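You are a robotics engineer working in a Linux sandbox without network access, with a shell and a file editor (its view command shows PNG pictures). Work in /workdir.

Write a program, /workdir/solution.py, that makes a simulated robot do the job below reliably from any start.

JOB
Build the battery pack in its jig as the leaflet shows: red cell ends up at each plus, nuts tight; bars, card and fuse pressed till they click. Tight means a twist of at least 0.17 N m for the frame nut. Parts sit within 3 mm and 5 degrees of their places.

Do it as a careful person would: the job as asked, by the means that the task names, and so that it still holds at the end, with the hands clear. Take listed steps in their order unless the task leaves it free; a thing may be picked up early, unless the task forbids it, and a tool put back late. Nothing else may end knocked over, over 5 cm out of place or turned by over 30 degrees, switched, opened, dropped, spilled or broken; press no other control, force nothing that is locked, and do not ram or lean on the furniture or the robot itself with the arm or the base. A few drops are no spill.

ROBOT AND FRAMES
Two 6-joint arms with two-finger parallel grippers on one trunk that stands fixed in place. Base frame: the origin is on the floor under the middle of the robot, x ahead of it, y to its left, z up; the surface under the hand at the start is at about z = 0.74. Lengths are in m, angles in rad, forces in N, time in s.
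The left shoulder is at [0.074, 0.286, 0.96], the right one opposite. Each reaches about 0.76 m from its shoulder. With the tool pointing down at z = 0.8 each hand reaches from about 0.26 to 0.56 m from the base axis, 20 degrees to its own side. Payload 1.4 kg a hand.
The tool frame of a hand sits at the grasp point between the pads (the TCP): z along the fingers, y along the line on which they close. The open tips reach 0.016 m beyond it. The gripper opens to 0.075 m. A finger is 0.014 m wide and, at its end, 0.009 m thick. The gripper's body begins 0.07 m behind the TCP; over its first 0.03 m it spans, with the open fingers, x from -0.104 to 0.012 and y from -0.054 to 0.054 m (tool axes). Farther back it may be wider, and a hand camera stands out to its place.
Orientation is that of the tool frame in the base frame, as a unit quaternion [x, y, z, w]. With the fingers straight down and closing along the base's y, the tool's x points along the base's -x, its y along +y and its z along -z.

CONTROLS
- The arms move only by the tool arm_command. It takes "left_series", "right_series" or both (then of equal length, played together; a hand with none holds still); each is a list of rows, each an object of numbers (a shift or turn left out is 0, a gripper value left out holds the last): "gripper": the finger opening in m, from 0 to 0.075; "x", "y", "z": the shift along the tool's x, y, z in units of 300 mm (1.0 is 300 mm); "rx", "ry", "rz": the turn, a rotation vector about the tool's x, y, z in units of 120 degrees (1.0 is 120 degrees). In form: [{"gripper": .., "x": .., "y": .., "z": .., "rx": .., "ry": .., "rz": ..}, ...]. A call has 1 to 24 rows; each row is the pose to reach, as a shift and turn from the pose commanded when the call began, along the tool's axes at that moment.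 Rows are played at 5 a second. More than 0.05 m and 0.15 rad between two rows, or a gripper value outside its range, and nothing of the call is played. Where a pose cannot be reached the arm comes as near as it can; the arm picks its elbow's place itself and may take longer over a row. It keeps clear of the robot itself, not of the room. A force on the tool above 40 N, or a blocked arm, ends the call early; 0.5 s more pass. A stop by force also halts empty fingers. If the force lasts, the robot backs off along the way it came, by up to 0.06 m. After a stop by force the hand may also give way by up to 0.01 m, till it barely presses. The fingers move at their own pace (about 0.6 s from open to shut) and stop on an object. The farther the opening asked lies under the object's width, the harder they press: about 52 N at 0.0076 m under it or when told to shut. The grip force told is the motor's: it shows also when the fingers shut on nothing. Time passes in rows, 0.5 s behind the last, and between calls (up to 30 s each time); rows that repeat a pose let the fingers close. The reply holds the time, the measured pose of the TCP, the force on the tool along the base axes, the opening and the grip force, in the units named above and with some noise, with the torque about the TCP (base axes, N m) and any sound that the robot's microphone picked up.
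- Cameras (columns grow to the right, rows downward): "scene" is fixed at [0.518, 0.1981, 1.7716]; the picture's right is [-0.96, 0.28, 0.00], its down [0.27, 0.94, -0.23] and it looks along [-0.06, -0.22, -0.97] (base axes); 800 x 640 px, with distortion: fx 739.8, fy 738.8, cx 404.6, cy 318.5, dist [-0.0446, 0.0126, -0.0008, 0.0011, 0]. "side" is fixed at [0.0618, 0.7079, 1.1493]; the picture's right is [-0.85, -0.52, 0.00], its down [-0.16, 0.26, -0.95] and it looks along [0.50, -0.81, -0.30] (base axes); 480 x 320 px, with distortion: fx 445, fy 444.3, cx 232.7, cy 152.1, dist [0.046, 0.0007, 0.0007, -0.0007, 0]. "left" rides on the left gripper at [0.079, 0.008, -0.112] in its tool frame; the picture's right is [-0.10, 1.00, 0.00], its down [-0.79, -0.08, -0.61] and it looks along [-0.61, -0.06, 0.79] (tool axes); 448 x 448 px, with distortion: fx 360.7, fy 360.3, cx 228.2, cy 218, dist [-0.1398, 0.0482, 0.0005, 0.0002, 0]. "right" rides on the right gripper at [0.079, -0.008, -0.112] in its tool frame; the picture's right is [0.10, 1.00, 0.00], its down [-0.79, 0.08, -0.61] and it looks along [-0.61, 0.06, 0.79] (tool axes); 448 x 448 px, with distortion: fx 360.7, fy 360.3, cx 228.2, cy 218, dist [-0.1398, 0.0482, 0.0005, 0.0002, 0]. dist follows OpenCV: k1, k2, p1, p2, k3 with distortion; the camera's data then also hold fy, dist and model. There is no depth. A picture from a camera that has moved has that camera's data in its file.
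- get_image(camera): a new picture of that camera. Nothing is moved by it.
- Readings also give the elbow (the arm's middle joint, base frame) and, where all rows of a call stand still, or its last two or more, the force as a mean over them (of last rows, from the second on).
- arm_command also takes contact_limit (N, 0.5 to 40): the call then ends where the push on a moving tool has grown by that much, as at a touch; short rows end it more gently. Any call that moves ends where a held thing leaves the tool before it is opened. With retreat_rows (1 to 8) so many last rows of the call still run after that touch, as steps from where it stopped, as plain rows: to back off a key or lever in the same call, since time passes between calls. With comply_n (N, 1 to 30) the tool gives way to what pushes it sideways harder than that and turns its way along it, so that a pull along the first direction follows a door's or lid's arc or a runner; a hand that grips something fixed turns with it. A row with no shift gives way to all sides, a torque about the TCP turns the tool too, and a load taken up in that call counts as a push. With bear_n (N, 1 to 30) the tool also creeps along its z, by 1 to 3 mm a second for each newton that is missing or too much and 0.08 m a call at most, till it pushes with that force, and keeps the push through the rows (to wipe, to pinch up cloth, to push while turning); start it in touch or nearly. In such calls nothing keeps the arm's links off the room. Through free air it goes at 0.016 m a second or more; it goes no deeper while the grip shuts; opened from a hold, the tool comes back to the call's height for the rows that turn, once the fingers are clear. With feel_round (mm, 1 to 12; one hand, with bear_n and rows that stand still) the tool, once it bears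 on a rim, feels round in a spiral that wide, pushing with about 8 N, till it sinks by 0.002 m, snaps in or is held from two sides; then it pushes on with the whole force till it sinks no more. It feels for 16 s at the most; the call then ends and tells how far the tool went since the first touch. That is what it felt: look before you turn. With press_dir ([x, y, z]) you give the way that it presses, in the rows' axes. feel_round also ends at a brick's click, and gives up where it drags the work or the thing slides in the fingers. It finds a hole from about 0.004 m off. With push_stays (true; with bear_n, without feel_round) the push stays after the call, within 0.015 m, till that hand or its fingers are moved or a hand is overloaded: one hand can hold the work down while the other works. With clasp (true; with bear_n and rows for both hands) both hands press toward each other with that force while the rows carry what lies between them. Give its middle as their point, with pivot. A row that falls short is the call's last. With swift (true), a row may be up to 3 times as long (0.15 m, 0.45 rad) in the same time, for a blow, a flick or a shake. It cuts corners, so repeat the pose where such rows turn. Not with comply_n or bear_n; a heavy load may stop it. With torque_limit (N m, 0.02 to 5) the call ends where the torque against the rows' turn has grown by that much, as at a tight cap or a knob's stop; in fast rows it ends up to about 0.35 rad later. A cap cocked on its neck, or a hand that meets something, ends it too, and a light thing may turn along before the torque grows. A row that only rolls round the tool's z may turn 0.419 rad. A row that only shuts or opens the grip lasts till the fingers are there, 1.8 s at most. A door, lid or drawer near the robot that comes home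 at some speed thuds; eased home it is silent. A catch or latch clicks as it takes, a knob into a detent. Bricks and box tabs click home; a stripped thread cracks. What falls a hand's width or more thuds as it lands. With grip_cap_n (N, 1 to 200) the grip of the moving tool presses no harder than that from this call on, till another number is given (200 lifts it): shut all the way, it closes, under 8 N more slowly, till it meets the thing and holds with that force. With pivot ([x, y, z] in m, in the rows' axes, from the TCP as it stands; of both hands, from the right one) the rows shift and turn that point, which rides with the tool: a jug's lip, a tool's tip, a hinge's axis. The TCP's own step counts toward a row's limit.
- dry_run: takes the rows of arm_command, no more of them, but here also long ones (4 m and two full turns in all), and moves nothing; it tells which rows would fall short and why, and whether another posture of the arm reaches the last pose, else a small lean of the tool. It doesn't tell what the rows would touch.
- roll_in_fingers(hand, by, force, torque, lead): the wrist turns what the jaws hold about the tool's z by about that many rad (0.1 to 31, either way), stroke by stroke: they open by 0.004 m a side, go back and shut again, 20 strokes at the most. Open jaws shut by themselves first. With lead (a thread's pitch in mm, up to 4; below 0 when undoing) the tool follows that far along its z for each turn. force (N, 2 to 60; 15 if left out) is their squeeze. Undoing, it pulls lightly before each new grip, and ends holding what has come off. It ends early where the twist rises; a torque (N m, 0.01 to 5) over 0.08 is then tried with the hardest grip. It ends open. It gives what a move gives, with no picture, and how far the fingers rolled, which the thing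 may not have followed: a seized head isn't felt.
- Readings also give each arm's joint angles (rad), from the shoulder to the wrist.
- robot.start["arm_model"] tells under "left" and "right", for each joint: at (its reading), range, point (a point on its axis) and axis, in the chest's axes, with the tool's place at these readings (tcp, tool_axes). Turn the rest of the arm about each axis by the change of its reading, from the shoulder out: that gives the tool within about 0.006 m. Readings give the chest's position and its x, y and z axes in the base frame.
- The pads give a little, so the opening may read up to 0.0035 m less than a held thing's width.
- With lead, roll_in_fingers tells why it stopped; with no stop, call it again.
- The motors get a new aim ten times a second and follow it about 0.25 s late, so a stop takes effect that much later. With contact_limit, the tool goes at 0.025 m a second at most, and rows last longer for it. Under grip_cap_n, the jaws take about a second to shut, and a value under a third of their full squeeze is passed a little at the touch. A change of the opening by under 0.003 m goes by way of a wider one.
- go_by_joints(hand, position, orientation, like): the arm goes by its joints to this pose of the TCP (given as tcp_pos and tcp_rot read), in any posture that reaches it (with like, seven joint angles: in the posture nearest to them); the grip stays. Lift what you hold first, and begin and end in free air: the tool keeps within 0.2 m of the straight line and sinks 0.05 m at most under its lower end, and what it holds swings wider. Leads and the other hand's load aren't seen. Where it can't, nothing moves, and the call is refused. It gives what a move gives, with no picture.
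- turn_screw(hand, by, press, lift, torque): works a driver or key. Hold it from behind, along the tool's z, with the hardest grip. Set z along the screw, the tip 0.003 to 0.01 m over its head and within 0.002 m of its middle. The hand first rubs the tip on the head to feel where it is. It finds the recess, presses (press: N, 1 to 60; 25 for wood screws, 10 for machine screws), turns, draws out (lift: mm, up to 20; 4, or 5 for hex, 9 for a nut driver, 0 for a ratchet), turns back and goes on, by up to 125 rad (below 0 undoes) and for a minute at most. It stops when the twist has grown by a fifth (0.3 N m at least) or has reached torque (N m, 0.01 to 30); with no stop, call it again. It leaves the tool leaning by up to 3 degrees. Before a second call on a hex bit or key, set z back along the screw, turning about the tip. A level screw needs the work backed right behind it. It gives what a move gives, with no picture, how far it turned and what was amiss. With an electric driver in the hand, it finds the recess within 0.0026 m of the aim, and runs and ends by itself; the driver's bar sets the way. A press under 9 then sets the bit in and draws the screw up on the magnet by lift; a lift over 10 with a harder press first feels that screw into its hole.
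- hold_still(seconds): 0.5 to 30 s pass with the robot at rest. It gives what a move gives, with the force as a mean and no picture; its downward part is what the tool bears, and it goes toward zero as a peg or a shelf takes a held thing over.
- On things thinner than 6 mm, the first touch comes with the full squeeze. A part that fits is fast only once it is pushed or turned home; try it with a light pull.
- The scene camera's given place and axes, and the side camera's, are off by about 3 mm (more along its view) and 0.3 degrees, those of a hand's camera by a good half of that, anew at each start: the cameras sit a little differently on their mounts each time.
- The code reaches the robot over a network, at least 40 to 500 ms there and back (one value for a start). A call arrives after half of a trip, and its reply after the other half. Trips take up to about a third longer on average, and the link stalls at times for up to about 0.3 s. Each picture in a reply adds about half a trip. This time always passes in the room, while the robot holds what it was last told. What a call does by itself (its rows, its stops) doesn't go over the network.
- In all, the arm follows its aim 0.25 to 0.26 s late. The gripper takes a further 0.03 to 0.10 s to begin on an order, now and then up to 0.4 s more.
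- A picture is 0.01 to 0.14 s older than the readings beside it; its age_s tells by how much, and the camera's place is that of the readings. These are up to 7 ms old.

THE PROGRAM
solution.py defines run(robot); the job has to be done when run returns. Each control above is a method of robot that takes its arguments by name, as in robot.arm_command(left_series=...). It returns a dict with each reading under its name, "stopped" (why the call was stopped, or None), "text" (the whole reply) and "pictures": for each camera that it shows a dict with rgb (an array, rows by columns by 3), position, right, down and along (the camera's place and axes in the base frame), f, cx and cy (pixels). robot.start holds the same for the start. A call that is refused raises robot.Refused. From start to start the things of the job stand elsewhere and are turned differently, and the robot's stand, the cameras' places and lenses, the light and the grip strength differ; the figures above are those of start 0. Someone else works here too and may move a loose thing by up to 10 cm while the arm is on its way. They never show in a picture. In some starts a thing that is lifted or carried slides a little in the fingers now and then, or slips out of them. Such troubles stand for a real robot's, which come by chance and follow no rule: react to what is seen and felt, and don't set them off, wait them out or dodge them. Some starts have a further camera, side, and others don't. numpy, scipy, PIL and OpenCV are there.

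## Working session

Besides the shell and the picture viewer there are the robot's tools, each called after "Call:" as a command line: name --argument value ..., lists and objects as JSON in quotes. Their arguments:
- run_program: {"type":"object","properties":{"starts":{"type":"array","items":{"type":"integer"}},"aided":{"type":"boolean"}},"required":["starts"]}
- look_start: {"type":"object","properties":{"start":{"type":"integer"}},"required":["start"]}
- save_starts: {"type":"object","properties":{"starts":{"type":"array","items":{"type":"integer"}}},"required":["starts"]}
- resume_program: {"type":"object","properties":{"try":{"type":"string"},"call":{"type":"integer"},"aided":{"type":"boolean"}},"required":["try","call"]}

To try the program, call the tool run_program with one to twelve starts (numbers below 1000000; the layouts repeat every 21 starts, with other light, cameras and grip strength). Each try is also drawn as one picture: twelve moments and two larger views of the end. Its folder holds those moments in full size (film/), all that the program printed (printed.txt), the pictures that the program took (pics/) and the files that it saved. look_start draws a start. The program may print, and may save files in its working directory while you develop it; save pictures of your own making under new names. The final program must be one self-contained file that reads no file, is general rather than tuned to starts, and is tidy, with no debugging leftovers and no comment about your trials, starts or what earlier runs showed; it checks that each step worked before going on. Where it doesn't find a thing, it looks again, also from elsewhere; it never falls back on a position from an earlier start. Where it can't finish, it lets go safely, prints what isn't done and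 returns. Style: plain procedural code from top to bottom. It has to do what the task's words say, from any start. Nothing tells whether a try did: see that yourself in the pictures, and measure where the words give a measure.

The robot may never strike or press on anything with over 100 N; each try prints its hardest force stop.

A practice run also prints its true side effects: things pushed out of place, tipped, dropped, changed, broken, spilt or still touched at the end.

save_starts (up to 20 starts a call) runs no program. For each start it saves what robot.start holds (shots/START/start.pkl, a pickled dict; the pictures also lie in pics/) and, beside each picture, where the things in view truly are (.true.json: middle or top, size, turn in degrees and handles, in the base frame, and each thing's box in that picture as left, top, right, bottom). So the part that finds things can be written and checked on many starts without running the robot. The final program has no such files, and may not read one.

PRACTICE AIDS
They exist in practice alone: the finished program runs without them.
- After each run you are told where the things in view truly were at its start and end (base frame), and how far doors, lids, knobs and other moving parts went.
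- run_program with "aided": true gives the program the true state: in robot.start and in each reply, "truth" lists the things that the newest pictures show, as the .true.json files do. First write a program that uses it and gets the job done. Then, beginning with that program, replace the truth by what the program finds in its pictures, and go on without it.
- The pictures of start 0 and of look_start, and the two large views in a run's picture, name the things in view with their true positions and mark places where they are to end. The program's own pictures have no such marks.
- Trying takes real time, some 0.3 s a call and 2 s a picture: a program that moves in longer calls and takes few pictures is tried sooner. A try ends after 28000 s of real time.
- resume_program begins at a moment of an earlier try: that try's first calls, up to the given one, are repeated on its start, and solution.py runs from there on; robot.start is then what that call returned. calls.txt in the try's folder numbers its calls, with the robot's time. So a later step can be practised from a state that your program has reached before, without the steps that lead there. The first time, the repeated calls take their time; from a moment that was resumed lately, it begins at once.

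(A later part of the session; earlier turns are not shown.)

```bash
cd /workdir; cat src/e_find.py
```

```text
# ---------------------------------------------------------------- following the parts

def verdict(result):
    """True if a fit shows its part, False if the part is clearly not there, None if it cannot tell."""
    if result is None or result.share < 0.15:
        return None
    if result.support > 0.4 and result.colour > 0.25 and result.quality > 0.8:
        return True
    return False if result.share > 0.4 and (result.quality < 0.6 or result.support < 0.35) else None


def picture_floor(shot, thing):
    """What one picture cannot tell about a part, however many edges agree: its distance most of all,
    and its tilt where it is flat and seen face on."""
    ray = apply(np.linalg.inv(where(thing)), where(shot.camera)[:3, 3]) - thing.shape.middle
    pixel, along = length(ray) / shot.focus[0], ray / length(ray)
    root = np.zeros((6, 10))
    root[:, :6] = np.diag(pixel * np.repeat([0.2, 0.3 / thing.shape.radius], 3))
    root[:3, 6] = ray * 0.3 * pixel / thing.shape.radius
    root[3:, 7:] = (np.eye(3) - np.outer(along, along)) * 1.5 * pixel / np.ptp(np.vstack(thing.shape.corners) @ along)
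    root = adjoint(pose(thing.shape.middle)) @ root
    return root @ root.T


def fit_part(shot, thing):
    slope, floor = relative_slope(thing, shot.camera), picture_floor(shot, thing)
    result = fit(shot, placed([thing]), placed(known(thing)), slope @ world.spread @ slope.T + floor)
    if result is not None:
        result.slope, result.floor = slope, floor
    return result


def track(shot, thing):
    """Fits one part and, if it is seen, takes the fit in."""
    result = thing.result = fit_part(shot, thing)
    if verdict(result):
        correct(result.slope, result.motion, result.floor, result.weight)
    return verdict(result)


def calibrate_camera(shot, arm):
    """Finds where a hand's camera sits from the outline of the fingers."""
    edges = np.array([np.r_[start + part * (end - start), (end - start) * 1.5 / length(end - start)]
                      for side in BOTH for line in [(FINGER_OUTLINE + (0, arm.gap / 2, 0)) * (1, side, 1)]
                      for start, end in zip(line, line[1:]) for part in evenly(0, 1, 1.5 / length(end - start))])
    slope, floor = relative_slope(arm, arm.camera), np.diag([0.2, 0.2, 0.4, 0.002, 0.002, 0.002]) ** 2
    view, prior = np.linalg.inv(arm.camera.local), slope @ world.spread @ slope.T + floor
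    motion = rough_search(shot, view, Record(edges=edges, probes=np.zeros((0, 3)), colours=np.zeros(0)), prior)
    motion, weight, support = fine_search(shot, view, edges, prior, motion)
    if support > 0.5:
        correct(slope, motion, floor, weight)
        shot.mask = robot_mask(shot)


def align(shot):
    """Finds roughly where the camera is from all that stands on the table."""
    things = [thing for thing in known() if thing.parent.kind != "arm"]
    slope, floor = relative_slope(things[0], shot.camera), np.diag(np.repeat([1.5, 0.006], 3) ** 2)
    result = fit(shot, placed(things), [], slope @ world.spread @ slope.T + floor)
    world.last = result
    if result is not None and result.support > 0.35:
        correct(slope, result.motion, floor, result.weight)


# ---------------------------------------------------------------- the table from above

CELL = 2
MAP_X, MAP_Y = np.arange(100, 950, CELL), np.arange(-650, 650, CELL)


def map_index(points):
    """The row and column of the table's maps at these points."""
    return (points[..., :2] - np.float32((MAP_X[0], MAP_Y[0]))) / CELL


def table_level():
    return world.table.local[2, 3]


def plan_view(shot, height):
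    """For each cell of the maps, the pixel that shows it if it lies so high above the table."""
    points = lattice(MAP_X, MAP_Y, [table_level() + height]).reshape(len(MAP_X), len(MAP_Y), 3)
    local = apply(np.linalg.inv(where(shot.camera)), points)
    return np.where((length(local[..., :2]) < 1.1 * local[..., 2])[..., None], project(shot, local), -9)


def silhouettes(shot, things, margin):
    mask = np.zeros_like(shot.mask)
    view = np.linalg.inv(where(shot.camera))
    for shape, place in placed(things):
        for corners in shape.corners:
            local = apply(view @ place, corners)
            if (length(local[:, :2]) < 1.2 * local[:, 2]).any():
                fill(mask, project(shot, local))
    return cv2.dilate(mask, np.ones((2 * margin + 1,) * 2, np.uint8))


def survey_table(shot):
    """Maps the table top, and the heights of what stands on it and is not a part of the job."""
    pixels = plan_view(shot, 0)
    in_view = sample(shot.mask, pixels, 1) == 0
    bare = in_view & (length(blur(sample(shot.tint, pixels), 1) - tint_of(TABLE_RGB)) < 0.075)
    square = np.ones((3, 3), np.uint8)
    bare = cv2.morphologyEx(np.uint8(bare), cv2.MORPH_OPEN, square)
    if world.top is None:
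        _, labels, sizes, _ = cv2.connectedComponentsWithStats(bare)
        world.top = np.zeros_like(bare)
        for label in np.flatnonzero(sizes[1:, 4] > 0.1 * sizes[1:, 4].max()) + 1:
            world.top[labels == label] = 1
        fill(world.top, np.argwhere(world.top)[:, ::-1])
    behind = np.cumsum(cv2.erode(world.top, square, iterations=10), 0) > 0
    strange = behind & in_view & (bare == 0) & (sample(silhouettes(shot, known(), 3), pixels) == 0)
    _, labels, sizes, _ = cv2.connectedComponentsWithStats(cv2.morphologyEx(np.uint8(strange), cv2.MORPH_OPEN, square))
    large = (labels > 0) & (sizes[labels, 4] * CELL ** 2 > 15000)
    ramp = LEAFLET_SLOPE * CELL * np.cumsum(np.maximum.accumulate(large, 0), 0)
    heights = np.maximum(ramp, np.where((labels > 0) & ~large, STRANGER_HEIGHT, 0))
    world.strangers = np.float32(np.where(in_view, heights, np.maximum(ramp, world.strangers)))
    world.leaflets = cv2.morphologyEx(np.uint8(large), cv2.MORPH_OPEN, square, iterations=15) | (ramp > 80)


LEAFLET_SLOPE = 1.9
STRANGER_HEIGHT = 70


def height_map(things):
    """How high these parts reach above the table, cell by cell."""
    heights = np.zeros((len(MAP_X), len(MAP_Y)), np.float32)
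    blocks = [apply(place, corners) for shape, place in placed(things) for corners in shape.corners]
    for block in sorted(blocks, key=lambda corners: corners[:, 2].max()):
        fill(heights, map_index(block)[:, ::-1], float(block[:, 2].max() - table_level()))
    return heights


def map_cells(points):
    cells = np.int32(map_index(points) + 0.5)
    return np.clip(cells[..., 0], 0, len(MAP_X) - 1), np.clip(cells[..., 1], 0, len(MAP_Y) - 1)


# ---------------------------------------------------------------- finding a part anew

ON_END, ON_BACK, ON_FACE, ON_HEAD = (0, 0, 0), (0, 90, 0), (0, -90, 0), (180, 0, 0)
FIXED = ("jig", "cell rack", "card rack")
# The ways in which each kind may lie, the usual one first.
RESTS = {kind: [ON_END] for kind in SOLIDS} | {"fuse": [ON_BACK], "card": [ON_BACK, ON_FACE]}
RESTS |= {kind: [ON_END, ON_BACK] for kind in SOLIDS if kind.endswith("cell")}
RESTS |= {kind: [ON_END, ON_BACK, ON_HEAD] for kind in SOLIDS if kind.endswith(("nut", "bar"))}
RESTS["frame"] = [ON_END, ON_BACK, ON_FACE]


def is_ground(thing):
    """Tells if other parts may have come to lie on this one."""
    return thing.kind in FIXED or thing.parent.kind == "jig"


def resting(shape, turn):
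    """The pose of a part that is turned so (in degrees), with its middle over the origin and lying on z = 0."""
    place = pose(turn=np.array(turn) * DEG)
    low = min(apply(place, corners)[:, 2].min() for corners in shape.corners)
    return pose((*-apply(place, shape.middle)[:2], -low)) @ place


def stencil(shape, rest):
    """A part from straight above: its level, its edges and colours at about that level, and a ring round it."""
    eye = np.array([0.0, 0.0, 1e5])
    edges = facing_edges(shape, rest, eye)
    edges = edges[~is_hidden(eye, edges[:, :3], [(shape, rest)]) & (length(edges[:, 3:5]) > 0.1)]
    level = np.median(edges[:, 2])
    probes = apply(rest, shape.probes[:, :3])
    upward = (shape.probes[:, 3:] @ rest[2, :3] > 0.4) & (np.abs(probes[:, 2] - level) < 9)
    upward &= ~is_hidden(eye, probes, [(shape, rest)])
    hull = cv2.convexHull(np.float32(apply(rest, np.vstack(shape.corners))[:, :2]))
    around = lattice(*[np.arange(low - 7, high + 7, 2.0) for low, high in zip(hull.min(0)[0], hull.max(0)[0])])
    ring = around[[2.5 < -cv2.pointPolygonTest(hull, tuple(point), True) < 7 for point in around]]
    return level, edges[np.abs(edges[:, 2] - level) < 4], probes[upward, :2], shape.colours[upward], ring


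def stencil_score(image, points, weights):
    """The weighted sum of the image at these points round each cell."""
    cells = np.int32(np.round(points / CELL))
    half = np.abs(cells).max(0)
    kernel = np.zeros(2 * half + 1, np.float32)
    np.add.at(kernel, tuple((cells + half).T), weights)
    return cv2.filter2D(image, -1, kernel, borderType=cv2.BORDER_CONSTANT)


def likely_places(shot, thing, rest, count):
    """The poses in which a part that rests so is most like what the picture shows."""
    level, edges, probes, colours, ring = stencil(thing.shape, rest)
    pixels = plan_view(shot, level)
    taken = silhouettes(shot, [other for other in known(thing) if not is_ground(other) or thing.kind in FIXED], 0)
    free = sample(shot.mask | taken, pixels, 1) == 0
    allowed = free & (cv2.dilate(world.top, np.ones((9, 9), np.uint8)) > 0) & (world.leaflets == 0)
    if not allowed.any():
        return []
    window = tuple(slice(max(0, k.min() - 20), k.max() + 20) for k in np.nonzero(allowed))
    pixels, free, allowed = pixels[window], free[window], allowed[window]
    field = [blur(layer * free, 0.8) for layer in cv2.split(edge_field(sample(shot.rgb, pixels)))]
    maps = {colour: sample(colour_map(shot, colour), pixels) * free for colour in set(colours)}
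    main = np.bincount(colours).argmax()
    span = np.pi / 2 if thing.kind in FIXED else np.pi
    yaws = [0] if is_round(thing.kind) and abs(rest[2, 2]) > 0.9 else evenly(-span, span, max(6 / thing.shape.radius, 6 * DEG))
    best, best_yaw = np.full(free.shape, -1, np.float32), np.zeros(free.shape)
    for yaw in yaws:
        turn = pose(turn=(0, 0, yaw))[:2, :2].T
        size, angle = length(edges[:, 3:5]), 2 * (np.arctan2(edges[:, 4], edges[:, 3]) + yaw)
        score = sum(stencil_score(layer, edges[:, :2] @ turn, wave * size / size.sum())
                    for layer, wave in zip(field, (np.cos(angle), -np.sin(angle))))
        for colour, image in maps.items():
            points = probes[colours == colour]
            weights = np.full(len(points), (0.25 + 0.25 * (colour == main) * len(maps)) / len(points) / len(maps))
            if colour == main:
                points, weights = np.vstack([points, ring]), np.r_[weights, np.full(len(ring), -0.3 / len(ring))]
            score += stencil_score(image, points @ turn, weights)
        best_yaw[score > best] = yaw
        best = np.maximum(best, score)
    best[~allowed] = -1
    places = []
    for _ in range(count):
        row, column = np.unravel_index(best.argmax(), best.shape)
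        at = (MAP_X[window[0]][row], MAP_Y[window[1]][column], table_level())
        places.append((pose(at, (0, 0, best_yaw[row, column])) @ rest, level))
        cv2.circle(best, (int(column), int(row)), 6, -1, -1)
    return places


def homes_of(thing):
    """The places in the racks where such a part may stand."""
    if thing.kind.endswith("cell"):
        return [("cell rack", pose((x, y, 4))) for x, y in RACK_HOLES]
    return {"card": [("card rack", pose((-25, 0, 4.3), (0, 0.05, 0)))],
            "fuse": [("card rack", pose((29.3, 0, 5.9)))]}.get(thing.kind, [])


def first(kind):
    return next(thing for thing in world.things if thing.kind == kind)


def guesses(shot, thing, turns):
    """Where a part may be, as (parent, pose on it, doubt, head start)."""
    for kind, local in homes_of(thing):
        rack = first(kind)
        if rack.found and all(length(offset(where(rack) @ local, where(other))[:3]) > 8 for other in known(thing, rack)):
            yield rack, local, [0.8, 0.8, 0.3, 0.02, 0.03, 0.02], 0.1
    for seat in world.seats:
        if seat.part is thing:
            yield first(seat.base), raised(seat.local, 2), [1, 1, 2, 0.02, 0.02, 0.02], 0
    ground, eye = height_map([other for other in known(thing) if is_ground(other)]), where(shot.camera)[:3, 3]
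    for turn in turns:
        for place, level in likely_places(shot, thing, resting(thing.shape, turn), 6):
            height = float(ground[map_cells(apply(place, thing.shape.middle))])
            ray = eye - place[:3, 3] - (0, 0, level)
            local = np.linalg.inv(where(world.table)) @ pose(ray * height / ray[2]) @ place
            yield world.table, local, [2, 2, 0.05, 0.001, 0.001, 0.1], -0.1 * (height > 0)
            if shot.camera is not world.scene and thing.not_at:
                yield world.table, raised(local, 4), [4, 4, 4, 0.12, 0.12, 0.1], -0.2


def is_possible(shot, thing, place):
    """A part cannot reach into another one. From afar, it is not taken to be where a near look missed it."""
    points = apply(place, (thing.shape.probes[:, :3] + thing.shape.middle) / 2)
    if shot.camera is world.scene and any(length(points.mean(0) - spot) < 12 for spot in thing.not_at):
        return False
    return all(is_inside(solid, apply(np.linalg.inv(where(other)), points), 0).mean() < 0.15
               for other in known(thing, thing.parent) for solid in other.shape.solids)


def search(shot, thing, turns, least):
    """Looks for a part all over a picture, in each of these ways of resting. If in vain, it stays as it was."""
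    before, spread, results = (thing.parent, thing.local), world.spread.copy(), []
    for parent, local, doubt, head_start in guesses(shot, thing, turns):
        settle(thing, parent, local, doubt)
        result = fit_part(shot, thing)
        if verdict(result) and result.share > 0.25 and is_possible(shot, thing, moved(where(thing), result.motion)):
            results.append((result.quality + head_start, parent, local, doubt, result))
    world.last = sorted(results, key=lambda entry: -entry[0])
    quality, *best = max(results, key=lambda entry: entry[0], default=[0])
    if quality > least:
        settle(thing, *best[:3])
        thing.found = thing.seen = bool(track(shot, thing))
    else:
        (thing.parent, thing.local), world.spread = before, spread
```

```bash
cd /workdir; cat src/f_plan.py
```

```text
# ---------------------------------------------------------------- grasps

PAD = 9
PADS = (0, 0, PAD)
HOVER = 40
SLACK = 3
BAR_GRIPS = [(0, 16, (0, -8, 8), (15, 12, 17.5)), (1, 40, (0, -3.5, 3.5), (15, 11, 5))]
CELL_GRIP = (0, 18, (0, -2, 2), (57, 50))
# For each kind: the axis that the fingers close along, the width there, and where the pads
# may lie along the other level axis and along z, the best first.
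GRIPS = {
    "holder": [(0, 56.5, (0, -15, 15, -30, 30, -50, 50), (11, 14))],
    "frame": [(0, 30.5, (0, -20, 20, -45, 45, -70, 70, -100, 100), (9, 11.5))],
    "plus cell": [CELL_GRIP],
    "minus cell": [CELL_GRIP],
    "nut": [(0, 23, (0,), (11, 13, 4.5))],
    "blue bar": BAR_GRIPS,
    "yellow bar": [(0, 16, (0, -12, 12, -28, 28), (15, 12, 17.5))],
    "red bar": BAR_GRIPS,
    "card": [(1, 60, (0, -3, 3, -6, 6, -7, 7), (30, 34, 24))],
    "fuse": [(1, 29, (0, -3, 3, -5.2, 5.2, -7.4, 7.4, -9.3, 9.3), (22, 26))],
}


@cache
def symmetries(kind):
    """The turns about a part's z that leave it the same."""
    count = 24 if is_round(kind) else 2 if kind.endswith(("bar", "fuse")) else 1
    return np.array([pose(turn=(0, 0, 2 * np.pi * k / count)) for k in range(count)])


def hand_skin():
    """Points over a hand that grips nothing, and opens by SLACK a side: x, y, z, the way they
    move as it opens, and how much room they need (0 to 2)."""
    rows = []
    fingers = [(lattice(x, (-0.5 * side, (thick + SLACK) * side), z), side, piece // 2)
               for side in BOTH for piece, (x, thick, z) in enumerate(FINGER_BLOCKS)]
    for block, side, need in fingers + [(block, 0, 2) for block in BODY]:
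        sizes = [length(block[-1] - block[-1 - step]) for step in (4, 2, 1)]
        shares = lattice(*[np.linspace(0, 1, int(size / (6.5, 11, 18)[need]) + 2) for size in sizes])
        shares = shares[((shares == 0) | (shares == 1)).any(1)]
        points = np.where(lattice((0, 1), (0, 1), (0, 1)), shares[:, None], 1 - shares[:, None]).prod(2) @ block
        rows += [(*point, side, need) for point in points]
    return np.array(rows, np.float32)


SKIN = hand_skin()
PAD_FACE = lattice(evenly(-7, 7, 1), [0], evenly(2, TIP, 1))
# The corners of a hand that come nearest to the table.
OUTPOSTS = np.float32([(-7, 0, TIP), (7, 0, TIP), (-30.5, 0, 5), (-49, 0, -11), (-104, 0, -46.5), (88, 0, -104), (102, 0, -123)])


def hand_points(tools, widths):
    tools = np.float32(tools)
    opening = np.float32(widths)[:, None] / 2 * tools[:, :3, 1]
    return SKIN[:, :3] @ tools[:, :3, :3].transpose(0, 2, 1) + tools[:, None, :3, 3] + opening[:, None] * SKIN[:, 3, None]


@cache
def grips_of(kind):
    """All the poses of a hand on a part, with their widths and how poorly they hold."""
    rows = []
    for rank, (axis, width, alongs, heights) in enumerate(GRIPS[kind]):
        for sign in BOTH if len(symmetries(kind)) == 1 else (1,):
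            closing = sign * np.eye(3)[axis]
            upright = pose_of_axes([np.cross(closing, (0, 0, -1)), closing, (0, 0, -1)], 0)
            for angle, along, height in lattice(np.arange(0, 360, 5) * DEG, alongs, heights):
                pads = pose(along * np.eye(3)[1 - axis] + (0, 0, height), closing * angle) @ upright
                cost = 2 * rank + 3 * abs(along) / max(max(alongs), 10) + abs(height - heights[0]) / 8
                rows.append((pads @ pose((0, 0, -PAD)), width, cost))
    tools, widths, costs = map(np.array, zip(*rows))
    solids = shape_of(kind).solids
    body = hand_points(tools, widths)[:, SKIN[:, 3] == 0].reshape(-1, 3)
    free = ~np.any([is_inside(solid, body, 8).reshape(len(tools), -1).any(1) for solid in solids], 0)
    touch = np.array([is_inside(solids[0], apply(tool, PAD_FACE), 0).mean() for tool in tools])
    free &= touch > 0.22 * touch.max()
    return Record(tools=tools[free], widths=widths[free], costs=np.float32(costs[free]))


def room_around(*left_out):
    """Height maps of everything but these parts, each with a wider margin than the one before."""
    things = [thing for thing in known(*left_out) if thing.parent.kind != "arm"]
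    heights = np.maximum(height_map(things), world.strangers)
    heights[:world.top.any(1).argmax() - 4] -= 50
    return np.array([cv2.dilate(heights, cv2.getStructuringElement(cv2.MORPH_ELLIPSE, (2 * cells + 1,) * 2)) + above
                     for cells, above in ((0, 0.8), (1, 0.8), (2, 1.5), (4, 6), (8, 14))])


def crowding(tools, widths, room):
    """A cost for how near the hand comes to things at each pose; infinite where it would touch them."""
    costs, need = np.zeros(len(tools)), np.int32(SKIN[:, 4])
    for start in range(0, len(tools), 100):
        batch = slice(start, start + 100)
        points = hand_points(tools[batch], widths[batch])
        rows, columns = map_cells(points)
        cells = np.ravel_multi_index((need, rows, columns), room.shape)
        for level, cost in ((2, 0.5), (1, 2.5), (0, np.inf)):
            costs[batch][(room[level:].ravel()[cells] > points[..., 2] - float(table_level())).any(1)] = cost
    return costs


def body_room(tools):
    """How far ahead of the robot's base axis the whole hand stays."""
    return (tools[..., 0, :3] @ np.vstack(BODY).T).min(-1) + tools[..., 0, 3]


def strain(arm, tools, caution=1.0):
    """A cost for how near its limits the arm is at each pose; infinite beyond them."""
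    joints = joints_to_reach(arm, tools)
    slack = np.minimum(joints - arm.limits[0], arm.limits[1] - joints).min(-1)
    elbow = arm.bends[2] + arm.signs[2] * (joints[..., 2] - arm.at[2])
    cost = 4 * np.exp(-slack / 0.15) + 3 * np.exp((0.25 - elbow) / 0.3) + np.maximum(180 - body_room(tools), 0) / 12
    return np.where((slack > 0.07 * caution - 0.045) & (elbow > 0.25 * caution) & (body_room(tools) > 115 * caution), cost, np.inf)


# ---------------------------------------------------------------- planning a part's way

REGRASP = 7
STROKE_STEP = 0.14


def station(thing, place, room, lift=HOVER):
    """A place of a part, with the cost of each way to hold it there (by arm, equal turn and grip)."""
    tools = (place @ symmetries(thing.kind))[:, None] @ thing.grips.tools
    pitch = np.arctan2(-tools[..., 2, 0], -tools[..., 2, 2])
    use = (np.abs(tools[..., 2, 1]) < 0.3) & (pitch > -42 * DEG) & (pitch < 77 * DEG)
    corners = OUTPOSTS @ tools[use][:, :3, :3].transpose(0, 2, 1) + tools[use][:, None, :3, 3]
    use[use] = (room[0][map_cells(corners)] < corners[..., 2] - table_level()).all(1)
    costs = np.full((len(world.arms), *use.shape), np.inf, np.float32)
    for row, arm in zip(costs, world.arms):
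        row[use] = np.maximum(strain(arm, tools[use]), strain(arm, raised(tools[use], lift)))
    return Record(place=place, costs=costs + np.float32((pitch / DEG - 10) / 30) ** 2, checked=False)


def check_room(thing, stop, room):
    """Adds to a station's costs how near the hand comes to other things."""
    turns, grips = np.nonzero(np.isfinite(stop.costs).any(0))
    tools = stop.place @ symmetries(thing.kind)[turns] @ thing.grips.tools[grips]
    stop.costs[:, turns, grips] += crowding(tools, thing.grips.widths[grips], room)
    stop.checked = True
    return stop


def is_as_usual(thing):
    """Tells if a part stands upright or lies in its usual way."""
    usual = resting(thing.shape, RESTS[thing.kind][0])[2, :3]
    return where(thing)[2, 2] > 0.8 or (where(thing) @ symmetries(thing.kind))[:, 2, :3].dot(usual).max() > 0.8


def free_spots(thing, turn, room):
    """Poses in which a part that is turned so may be put down for a new grasp."""
    spots = []
    taken = (room[3] > 7) | (cv2.erode(world.top, np.ones((15, 15), np.uint8)) == 0)
    rest = resting(thing.shape, turn)
    corners = apply(rest, np.vstack(thing.shape.corners))
    sole = lattice(*[evenly(low - 6, high + 6, 6) for low, high in zip(corners.min(0)[:2], corners.max(0)[:2])], [0])
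    centres = lattice(np.arange(260, 620, 20), np.arange(-400, 401, 20), [table_level()])
    for yaw in np.arange(0, 2 * np.pi / (len(symmetries(thing.kind)) if rest[2, 2] > 0.9 else 1) - 0.01, 15 * DEG):
        spin = pose(turn=(0, 0, yaw))
        free = centres[~taken[map_cells(centres[:, None] + apply(spin, sole))].any(1)]
        while len(free):
            spots.append(pose(free[0]) @ spin @ rest)
            free = free[length(free - free[0]) > (50 if is_round(thing.kind) and rest[2, 2] > 0.9 else 70)]
    return spots


def best_way(thing, start, spots, goal):
    """The cheapest way from station to station: its cost and its legs as (from, to, arm, grip)."""
    stops = [goal, *spots]
    costs = np.array([stop.costs.min(1) for stop in stops])
    onward, holding = np.r_[0, np.full(len(spots), np.inf)], []
    for _ in range(4 if spots else 1):
        table = costs + np.float32(onward)[:, None, None]
        holding.append((table.min(0) + thing.grips.costs, table.argmin(0)))
        onward = np.r_[0, (costs[1:] + holding[-1][0]).min((1, 2)) + REGRASP]
    legs, total = [], (start.costs.min(1) + holding[-1][0]).min()
    while start is not goal and np.isfinite(total):
        value, following = holding.pop()
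        arm, grip = np.unravel_index((start.costs.min(1) + value).argmin(), value.shape)
        legs.append((start, stops[following[arm, grip]], arm, grip))
        start = legs[-1][1]
    return total, legs


def is_in_reach(arm, tool):
    """Asks the robot about poses near its body, which the arm's model doesn't cover."""
    if body_room(tool) > 195:
        return True
    joints = np.linspace(joints_for(arm, arm.read), joints_to_reach(arm, tool), 5)[1:]
    return is_allowed(arm, [chain(arm, angles)[0] for angles in joints])


def hold_at(thing, stop, arm, grip):
    """The part's pose at a station, in the one of its equal turns that suits this grip."""
    return stop.place @ symmetries(thing.kind)[stop.costs[arm, :, grip].argmin()]


def plan(thing, seat, by_table):
    """The first leg of a part's best way to its seat, or None."""
    thing.grips, room = grips_of(thing.kind), room_around(thing)
    start = check_room(thing, station(thing, where(thing), room), room)
    goal = check_room(thing, station(thing, where(first(seat.base)) @ seat.local, room, seat.depth + 20), room)
    turns = RESTS[thing.kind][:1 if is_as_usual(thing) else 2] if by_table else []
    spots = [station(thing, spot, room) for turn in turns for spot in free_spots(thing, turn, room)]
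    for _ in range(400):
        cost, legs = best_way(thing, start, spots, goal)
        if not legs:
            break
        if [check_room(thing, stop, room) for _, stop, _, _ in legs if not stop.checked]:
            continue
        blocked = [(stop, arm, grip) for *ends, arm, grip in legs for stop in ends
                   if not is_in_reach(world.arms[arm], hold_at(thing, stop, arm, grip) @ thing.grips.tools[grip])]
        if not blocked:
            _, stop, arm, grip = legs[0]
            turn = np.linalg.inv(start.place) @ hold_at(thing, start, arm, grip)
            base = first(seat.base) if stop is goal else world.table
            end = np.linalg.inv(where(base)) @ hold_at(thing, stop, arm, grip) @ np.linalg.inv(turn)
            spot = spot_on(base, end, seat.depth, seat.rest) if stop is goal else spot_on(base, end)
            return Record(cost=cost, thing=thing, arm=world.arms[arm], grip=turn @ thing.grips.tools[grip],
                          width=thing.grips.widths[grip], spot=spot, legs=legs)
        for stop, arm, grip in blocked:
            tools = (stop.place @ symmetries(thing.kind))[:, None] @ thing.grips.tools
            tool = hold_at(thing, stop, arm, grip) @ thing.grips.tools[grip]
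            alike = (tools[..., :3, :3] * tool[:3, :3]).sum((-1, -2)) > 2.99
            stop.costs[arm][alike & (body_room(tools) < body_room(tool) + 1)] = np.inf
    return None


def choose_leg(things, seat):
    """The best next move toward a seat of any of these parts; the wider searches are made only where needed."""
    legs = []
    for by_table, enough in ((False, 11), (True, np.inf)):
        legs += filter(None, (plan(thing, seat, by_table) for thing in things))
        if any(leg.cost < enough for leg in legs):
            return min(legs, key=lambda leg: leg.cost)
    return None


def spare_spot(arm):
    """Where a hand can put down what it holds, as it holds it."""
    thing, room = arm.held, room_around()
    if thing.kind == "card":
        return spot_on(first("card rack"), homes_of(thing)[0][1], 12.6, 5)
    places = np.array([spot @ equal for turn in RESTS[thing.kind] for spot in free_spots(thing, turn, room)
                       for equal in symmetries(thing.kind)])
    tools = places @ np.linalg.inv(thing.local)
    costs = strain(arm, tools) + length(tools[:, :3, 3] - where(arm)[:3, 3]) / 200 + 3 * tools[:, 2, 2] - places[:, 2, 2]
    for index in np.argsort(costs)[:min(np.isfinite(costs).sum(), 200)]:
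        if np.isfinite(crowding(tools[[index]], [thing.width], room)[0]):
            return spot_on(world.table, np.linalg.inv(where(world.table)) @ places[index])
    raise Trouble(f"there is no room to put the {thing.kind} down")


def ways_onto(thing, room):
    """Poses of a shut hand with its tips on top of a part, and their costs for each arm."""
    body = apply(where(thing), thing.shape.corners[0])
    top = np.r_[body[body[:, 2] > body[:, 2].max() - 3].mean(0)[:2], body[:, 2].max()]
    angles = lattice(np.arange(-180, 180, 10), np.arange(-20, 65, 10))
    tools = np.array([pointing_down(top, yaw, pitch) @ pose((-7 * np.sign(pitch), 0, -TIP)) for yaw, pitch in angles * DEG])
    near = crowding(raised(tools, 1), np.zeros(len(tools)), room) + (angles[:, 1] / 15) ** 2
    return tools, np.array([near + np.maximum(strain(arm, tools), strain(arm, raised(tools, HOVER))) for arm in world.arms])


def plan_press(thing):
    """The arm that presses on a part, and its pose on it."""
    tools, costs = ways_onto(thing, room_around(thing))
    arm, way = np.unravel_index(costs.argmin(), costs.shape)
    if np.isinf(costs[arm, way]):
        raise Trouble(f"the {thing.kind} cannot be pressed")
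    return world.arms[arm], np.linalg.inv(where(thing)) @ tools[way]


def round_nut(nut, yaws):
    """The poses of a hand that has a nut between its pads, at these yaws."""
    return np.array([pointing_down(where(nut)[:3, 3] + (0, 0, 11 + PAD), yaw) for yaw in yaws])


def plan_strokes(nut):
    """The arm that can turn a nut farthest in one stroke, and the yaws along that stroke."""
    yaws = np.arange(0, -10, -STROKE_STEP)
    tools = round_nut(nut, yaws)
    costs = np.array([strain(arm, tools) for arm in world.arms])
    for count in (23, 19, 15, 11, 7):
        worst = np.lib.stride_tricks.sliding_window_view(costs, count, 1).max(-1)
        arm, begin = np.unravel_index(worst.argmin(), worst.shape)
        if worst[arm, begin] < 2.5 + 25 / count and is_in_reach(world.arms[arm], min(tools[begin:][:count], key=body_room)):
            return world.arms[arm], yaws[begin:][:count]
    raise Trouble("the nut cannot be turned")


def shifts_to_grip(thing, room):
    """The straight shifts on the table that bring a part nearer to a place where it can be gripped, the best first."""
    place, points = where(thing), thing.shape.edges[::4, :3]
    sole = apply(place, points - 3 * np.sign(points - thing.shape.middle))
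    across = np.arange(-340, 341, 20)
    shifts = lattice(np.arange(-160, 81, 20), across, [0])
    ends = map_cells(sole + shifts[:, None])
    free = ((room[2][ends] < 3) & (cv2.erode(world.top, np.ones((21, 21), np.uint8))[ends] > 0)).all(1)
    costs = np.full(len(shifts), 1e3, np.float32)
    for k in np.flatnonzero(free):
        grip = check_room(thing, station(thing, pose(shifts[k]) @ place, room), room).costs.min()
        costs[k] = min(grip + max(sole[:, 0].mean() + shifts[k, 0] - 480, 0) / 15, 1e3)
    for _ in range(40):
        onward = cv2.erode(costs.reshape(-1, len(across)), cv2.getStructuringElement(cv2.MORPH_CROSS, (3, 3)))
        costs[free] = np.minimum(costs, onward.ravel() + 2)[free]
    for k in np.argsort(costs + length(shifts) / 60):
        if costs[k] < 1e3 and 15 < length(shifts[k]) < 130:
            if room[0][map_cells(sole + np.linspace(0.15, 1, 20)[:, None, None] * shifts[k])].max() < 3:
                yield shifts[k]


def shifts_to_topple(thing):
    """The shifts of its top that tip a long part from its side onto its underside, or from its head onto a side."""
    across, _, up = (where(thing)[:3, :3].T * (1, 1, 0))
    return [-15 * up] if length(up) > 0.7 else [15 * across, -15 * across]


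def plan_drag(thing):
    """The arm, its pose on a part, and the shift by which it slides the part or tips it over."""
    room = room_around(thing)
    tools, costs = ways_onto(thing, room)
    usable = np.isfinite(costs).any(0) & (tools[:, 2, 3] < table_level() + 50)
    tools, costs = tools[usable], costs[:, usable]
    toppled = where(thing)[2, 2] < 0.5 and thing.kind.endswith(("bar", "frame"))
    for shift in [] if not usable.any() else shifts_to_topple(thing) if toppled else shifts_to_grip(thing, room):
        near = [crowding(pose(share * shift) @ tools, np.zeros(len(tools)), room) for share in np.linspace(0.1, 1, 7)]
        total = costs + np.max(near, 0) + [strain(arm, pose(shift) @ tools) for arm in world.arms]
        arm, way = np.unravel_index(total.argmin(), total.shape)
        if np.isfinite(total[arm, way]):
            return world.arms[arm], np.linalg.inv(where(thing)) @ tools[way], shift * (1 + 8 / length(shift))
    raise Trouble(f"the {thing.kind} cannot be reached")
```

```bash
cd /workdir; cat src/g_move.py src/h_seats.py src/i_look.py
```

```text
# ---------------------------------------------------------------- moving

ROW_UNITS = np.repeat([300, 120 * DEG], 3)
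STIFFNESS = 1000 * np.array([400, 400, 400, 20, 18, 9])  # of the joints, in N mm a rad


def act(control, **arguments):
    """Calls the robot and takes in its readings."""
    reply = getattr(world.robot, control)(**arguments)
    for arm in world.arms:
        note_pose(arm, read_pose(reply, arm.name))
        arm.gap = 1000 * reply[arm.name + "_finger_gap"]
        arm.force, arm.moment = np.array(reply[arm.name + "_wrist_force"]), 1000 * np.array(reply[arm.name + "_moment"])
    heard = reply["text"].partition("heard:")[2].split("\n")[0]
    world.clicks += heard.count("snap") + heard.count("click") - heard.count("pop")
    return reply


def rows_for(origin, readings):
    """The rows that lead through these poses; the turn may grow beyond half a circle."""
    steps = np.array([offset(origin, reading) for reading in readings])
    for before, turn in zip(steps[:, 3:], steps[1:, 3:]):
        if length(turn - before) > np.pi:
            turn *= 1 - 2 * np.pi / length(turn)
    return [dict(zip(("x", "y", "z", "rx", "ry", "rz"), map(float, step / ROW_UNITS))) for step in steps]


def play(arm, readings, gap=None, told=None, **options):
    """Moves a hand through poses that are given as the robot reads them. A hand under load is not
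    where it was last told to be."""
    origins = [arm.read if told is None else told, *readings]
    for start in range(0, len(readings), 24):
        rows = rows_for(origins[start], readings[start:start + 24])
        if gap is not None:
            rows[0]["gripper"] = float(np.clip(gap, 0, 75)) / 1000
        reply = act("arm_command", **{arm.name + "_series": rows}, **options)
        if reply["stopped"]:
            break
    return reply


def between(start, end, step=35.0, turn=0.12):
    """Poses in a straight line after start and up to end."""
    motion = offset(start, end)
    count = int(max(length(motion[:3]) / step, length(motion[3:]) / turn)) + 1
    return [moved(start, motion * (k + 1) / count) for k in range(count)]


def go(arm, target, step=35.0, gap=None, **options):
    """Moves a hand straight to where it truly is at the target."""
    goal = reading_for(arm, target)
    return play(arm, between(arm.read, goal, step) + [goal], gap, **options)


def check_hold(arm):
    if arm.held and arm.gap < arm.held.width - 5:
        raise Trouble(f"the {arm.held.kind} slipped out of the fingers")


def check_move(arm, reply):
    check_hold(arm)
    if reply["stopped"]:
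        raise Trouble(f"the {arm.name} arm was stopped: {reply['stopped']}")


def servo(arm, target, within, turn=0.012, tries=4):
    """Corrects a hand till its grasp point, or the foot of what it holds, is at the target.
    The joints stick a little, so the wrist is left alone once it is near enough."""
    point = arm.held.local[:3, 3] if arm.held else np.zeros(3)
    for _ in range(tries):
        shift = apply(target, point) - apply(where(arm), point)
        if length(offset(where(arm), target)[3:]) > turn or length(shift) > 6:
            goal = reading_for(arm, target)
        elif length(shift * (1, 1, 0.6)) > within:
            joints = joints_for(arm, arm.read)
            motions = chain(arm, joints)[1][:, :3]
            joints[:3] += np.linalg.solve(motions[:3] + np.cross(motions[3:].T, apply(arm.read, point)).T, shift)
            goal = chain(arm, joints)[0]
        else:
            break
        check_move(arm, play(arm, between(arm.read, goal, 10) + [goal]))


def spaced(arm, joints, step, turn):
    """Read poses along a path of joint angles, as far apart as a row may be."""
    poses = [chain(arm, angles)[0] for angles in joints]
    motions = np.array([offset(a, b) for a, b in zip(poses, poses[1:])])
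    rows = np.r_[0, np.cumsum(np.maximum(length(motions[:, :3]) / step, length(motions[:, 3:]) / turn))]
    shares = np.linspace(0, 1, int(rows[-1]) + 3)[1:]
    marks = rows[-1] * np.minimum(shares * 1.1, 0.5 + shares / 2)
    return [chain(arm, angles)[0] for angles in np.transpose([np.interp(marks, rows, angle) for angle in joints.T])]


def park_pose(arm):
    return pointing_down((200, arm.side * 520, 980), arm.side * 50 * DEG)


def path_depth(arm, joints, room):
    """How deep the hand and its load come into the room that other things need."""
    reads = np.array([chain(arm, angles)[0] for angles in joints])
    tools = np.array([locate_hand(arm, read)[0] for read in reads])
    points = hand_points(tools, np.full(len(tools), max(arm.gap, 30)))
    if arm.held:
        load = apply(arm.held.local, arm.held.shape.edges[::3, :3])
        points = np.hstack([points, [apply(tool, load) for tool in tools]])
    body = np.minimum(body_room(reads[[0, -1]]).min(), 170) - body_room(reads)[reads[:, 2, 3] < 930].min(initial=999)
    return max((room[map_cells(points)] + table_level() - points[..., 2]).max(), body - 3)


def route(arm, target):
    """Joint angles that lead up, over everything and down to the target, by the lowest clear way."""
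    start, room = where(arm), room_around()[-1]
    ends = [joints_for(arm, arm.read), joints_to_reach(arm, target)]
    drawn_in = joints_for(arm, pointing_down((330, arm.side * 300, 940)))
    shares, ways = np.linspace(0, 1, 41)[:, None], []
    for lift, pull in sorted(lattice(np.arange(0, 141, 20), (0, 0.3, 0.6, 1)), key=lambda way: way @ (1, 150)):
        level = min(start[2, 3], target[2, 3]) + lift
        up, down = (joints_to_reach(arm, np.array([raised(end, share * max(0, level - end[2, 3])) for share in shares[::4, 0]]))
                    for end in (start, target))
        over = up[-1] + shares * (down[-1] - up[-1])
        over[:, 1:5] += pull * np.sin(np.pi * shares) * (drawn_in - over)[:, 1:5]
        over = np.clip(over, *(arm.limits + [[0.02], [-0.02]]))
        ways.append((path_depth(arm, over, room), np.vstack([ends[0], up[1:-1], over, down[-2:0:-1], ends[1]])))
        if ways[-1][0] <= 0:
            break
    return min(ways, key=lambda way: way[0])[1]


def sweep(arm, joints, gap=None):
    check_move(arm, play(arm, spaced(arm, joints, *((28, 0.11) if arm.held else (40, 0.125))), gap))


def park(arm):
    if length(where(arm)[:3, 3] - park_pose(arm)[:3, 3]) > 100:
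        sweep(arm, route(arm, park_pose(arm)))


def travel(arm, target, gap=None):
    """Takes a hand to a pose in free air, with the other one out of the way."""
    for other in world.arms:
        if other is not arm:
            park(other)
    sweep(arm, route(arm, target), gap)


def set_fingers(arm, gap):
    return play(arm, [arm.read] * 3, gap)


def lower(arm, depth):
    """Sinks a hand slowly till it touches, or by this much."""
    goal = reading_for(arm, raised(where(arm), -depth))
    play(arm, between(arm.read, goal, 1.3), contact_limit=5)
    check_hold(arm)


def is_allowed(arm, readings):
    """Asks the robot if it would go to the last of these poses, and not stop short of its own body."""
    text = world.robot.dry_run(**{arm.name + "_series": rows_for(arm.read, readings)})["text"]
    return f"{len(readings)} (" not in text or f"row {len(readings)}: the arm would meet the other arm" in text


def ease_off(arm):
    """Takes back the push that a hand keeps up. The load on its soft joints tells where it is told to be."""
    for _ in range(3):
        if length(arm.force) > 4:
            joints = joints_for(arm, arm.read)
            torques = np.r_[arm.force, arm.moment + np.cross(arm.read[:3, 3], arm.force)] @ chain(arm, joints)[1]
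            told = chain(arm, joints - torques / STIFFNESS)[0]
            play(arm, between(told, arm.read, 10, 0.06) + [arm.read], told=told)


def bear_down(arm, force, shifts=np.zeros((10, 3)), **options):
    """Presses straight down with this force while the hand goes through these shifts, and eases off."""
    down = [-float(part) for part in where(arm)[2, :3]]
    play(arm, [pose(shift) @ arm.read for shift in shifts], bear_n=force, press_dir=down, **options)
    ease_off(arm)
    unsettle(arm)
    check_hold(arm)

# ---------------------------------------------------------------- the leaflet

def seat(kind, base, at, depth, rest, clicks=False):
    """Where a part goes on another one, how far it sinks into it on the way, and by how much at the
    most it stands out when it has found its way in."""
    return Record(kind=kind, base=base, local=pose(at), depth=depth, rest=rest, clicks=clicks, part=None, done=False)


def leaflet_steps():
    cells = [seat(kind, "holder", (ROW, POCKETS[i], 4.5), 13.2, 4)
             for kind, pockets in (("plus cell", (0, 1, 4, 5)), ("minus cell", (2, 3, 6, 7))) for i in pockets]
    return [seat("holder", "jig", (0, 0, 11.2), 6.8, 3), *cells,
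            seat("frame", "holder", (ROW, 0, 61.6), 26.4, 3.5),
            *[seat("nut", "holder", (ROW, y, 74.1), 13.9, 10) for y in POSTS],
            *[seat(kind, "holder", (ROW, y, 70.7), 3.9, 3, True)
              for kind, y in (("blue bar", -67.2), ("yellow bar", 0), ("red bar", 67.2))],
            seat("card", "holder", (-18.7, -35, 5), 12.7, 9, True),
            seat("fuse", "holder", (-18.7, 50.1, 6.7), 11, 9, True)]


def spot_on(base, local, depth=0, rest=0):
    return Record(base=base, local=local, depth=depth, rest=rest)


def pose_of(spot):
    return where(spot.base) @ spot.local

# ---------------------------------------------------------------- looking

NUDGED = np.array([2.5, 2.5, 0.1, 0.002, 0.002, 0.08])
SLIDES = np.outer([0.05, 0.7, 3], [2, 0.1, 2, 0.004, 0.07, 0.004])
IN_PLAY = np.array([0.5, 0.5, 0.1, 0.001, 0.001, 0.003])


def is_loose(thing):
    return thing.kind not in FIXED and thing.parent.kind != "arm" and not any(seat.done and seat.part is thing for seat in world.seats)


def slide_doubt(shot, thing):
    """How far a held part may have slid: a wider doubt counts only if the part then fits the picture clearly better."""
    before, qualities = world.spread.copy(), []
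    for doubt in SLIDES:
        loosen(thing, doubt, PADS)
        result = fit_part(shot, thing)
        qualities.append(result.quality if verdict(result) else 0)
        world.spread = before.copy()
    return SLIDES[np.argmax(np.array(qualities) - (0, 0.1, 0.15))]


def follow(shot, thing):
    """Tracks a part; one that may have moved, and is not seen in its place, is sought a little way round."""
    if thing.parent.kind == "arm":
        loosen(thing, slide_doubt(shot, thing), PADS)
    thing.seen, before = track(shot, thing), world.spread.copy()
    if thing.seen is False and is_loose(thing):
        loosen(thing, 2 * NUDGED)
        thing.seen = bool(track(shot, thing))
        world.spread = world.spread if thing.seen else before


def lose(thing):
    thing.not_at.append(apply(where(thing), thing.shape.middle))
    thing.found, thing.misses, thing.hunts = False, 0, 0


def look(arm):
    """Takes a picture with a hand's camera, and fits all that it shows."""
    picture = world.robot.get_image(camera=arm.name)["pictures"][arm.name]
    note_pose(arm, camera_pose(picture) @ np.linalg.inv(arm.mount))
    shot = develop(picture, arm.camera)
    if arm.gap > 25 and not arm.held:
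        calibrate_camera(shot, arm)
    slope = relative_slope(first("jig"), arm.camera)[:3]
    if np.trace(slope @ world.spread @ slope.T) > 4 ** 2:
        align(shot)
    for thing in known():
        follow(shot, thing)
        ray = where(arm.camera)[:3, 3] - where(thing)[:3, 3]
        thing.misses = 0 if thing.seen else thing.misses + (thing.seen is False and ray[2] > 0.45 * length(ray))
        if thing.misses > 1 and is_loose(thing):
            lose(thing)
    return shot


def look_from_above():
    return develop(world.robot.get_image(camera="scene")["pictures"]["scene"], world.scene)


def astray(shot):
    """The loose parts that are lost, or that a picture doesn't show in their places."""
    return [thing for thing in world.things if is_loose(thing)
            and (not thing.found or verdict(fit_part(shot, thing)) is False)]


def search_all(shot, things, ways, qualities):
    """Looks for these parts in so many of their ways of resting; the clearest finds are settled first."""
    for least in qualities:
        for thing in things:
            if not thing.seen:
                search(shot, thing, RESTS[thing.kind][:ways], least)


def hunt():
    """Looks for lost parts with the hands' cameras, first where they were last and then all over the table."""
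    lost = [thing for thing in world.things if not thing.found and thing.hunts < 2]
    views = list(lattice((290, 430, 570), np.arange(-420, 421, 140)))
    for thing in lost:
        thing.hunts, thing.seen = thing.hunts + 1, None
    while views and not all(thing.found for thing in lost):
        sought = next(thing for thing in lost if not thing.found)
        homes = homes_of(sought)
        last = sought.not_at[-1] if sought.not_at else where(first(homes[0][0] if homes else "jig"))[:3, 3]
        x, y = views.pop(length(np.array(views) - last[:2]).argmin())
        arm = world.arms[int(y < 0)]
        tool = pointing_down((0.7 * x + 50, y, table_level() + 150), 0, (x - 450) / 10 * DEG)
        if world.top[map_cells(np.array([x, y]))]:
            travel(arm, tool, 75)
            search_all(look(arm), [thing for thing in lost if not thing.found], None, [1.05])


def survey():
    """Checks the loose parts from above, and finds those that are not where they were."""
    if not astray(look_from_above()):
        return
    for arm in world.arms:
        park(arm)
    shot = look_from_above()
    things = astray(shot)
    for thing in things:
        thing.seen = None
    search_all(shot, things, None, [1.25, 1])
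    hunt()
    for arm in world.arms:
        park(arm)
    survey_table(look_from_above())


def set_up(robot):
    """Parks the arms and finds all parts in the scene camera's picture."""
    world.__dict__.update(robot=robot, state=np.zeros(STATES), spread=np.zeros((STATES, STATES)), used=0, nodes=[],
                          top=None, strangers=0, clicks=0, seats=leaflet_steps())
    world.table = add_node(None, pose((0, 0, 740)), [0, 0, 10, 0, 0, 0])
    world.scene = add_node(None, camera_pose(robot.start["pictures"]["scene"]), [3, 3, 5] + [0.005] * 3, balance=None)
    world.arms = [add_arm("left", 1, robot.start), add_arm("right", -1, robot.start)]
    kinds = [*FIXED, *sorted((seat.kind for seat in world.seats), key=lambda kind: -shape_of(kind).radius)]
    world.things = [add_node(world.table, np.eye(4), np.zeros(6), kind=kind, shape=shape_of(kind), found=False,
                             seen=None, misses=0, hunts=0, not_at=[]) for kind in kinds]
    for arm in world.arms:
        sweep(arm, np.linspace(joints_for(arm, arm.read), joints_for(arm, park_pose(arm)), 40), 75)
    find_parts(look_from_above())


def find_parts(shot):
    survey_table(shot)
    world.leaflets *= 0
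    search_all(shot, [thing for thing in world.things if thing.shape.radius > 60], 1, [0])
    survey_table(shot)
    search_all(shot, world.things, 1, [1.25, 1])
    survey_table(shot)


def get_bearings():
    """Lets each hand look at the table from a few sides, which tells how far off its readings are."""
    x, y, _ = where(first("jig"))[:3, 3]
    for arm in world.arms:
        for ahead, aside, height, yaw, pitch in ((0, 130, 220, -20, 0), (60, 100, 160, -80, 20), (40, 150, 140, 45, 5)):
            at = (min(x, 380) + ahead, y / 2 + arm.side * aside, table_level() + height)
            travel(arm, pointing_down(at, arm.side * yaw * DEG, pitch * DEG))
            look(arm)
```

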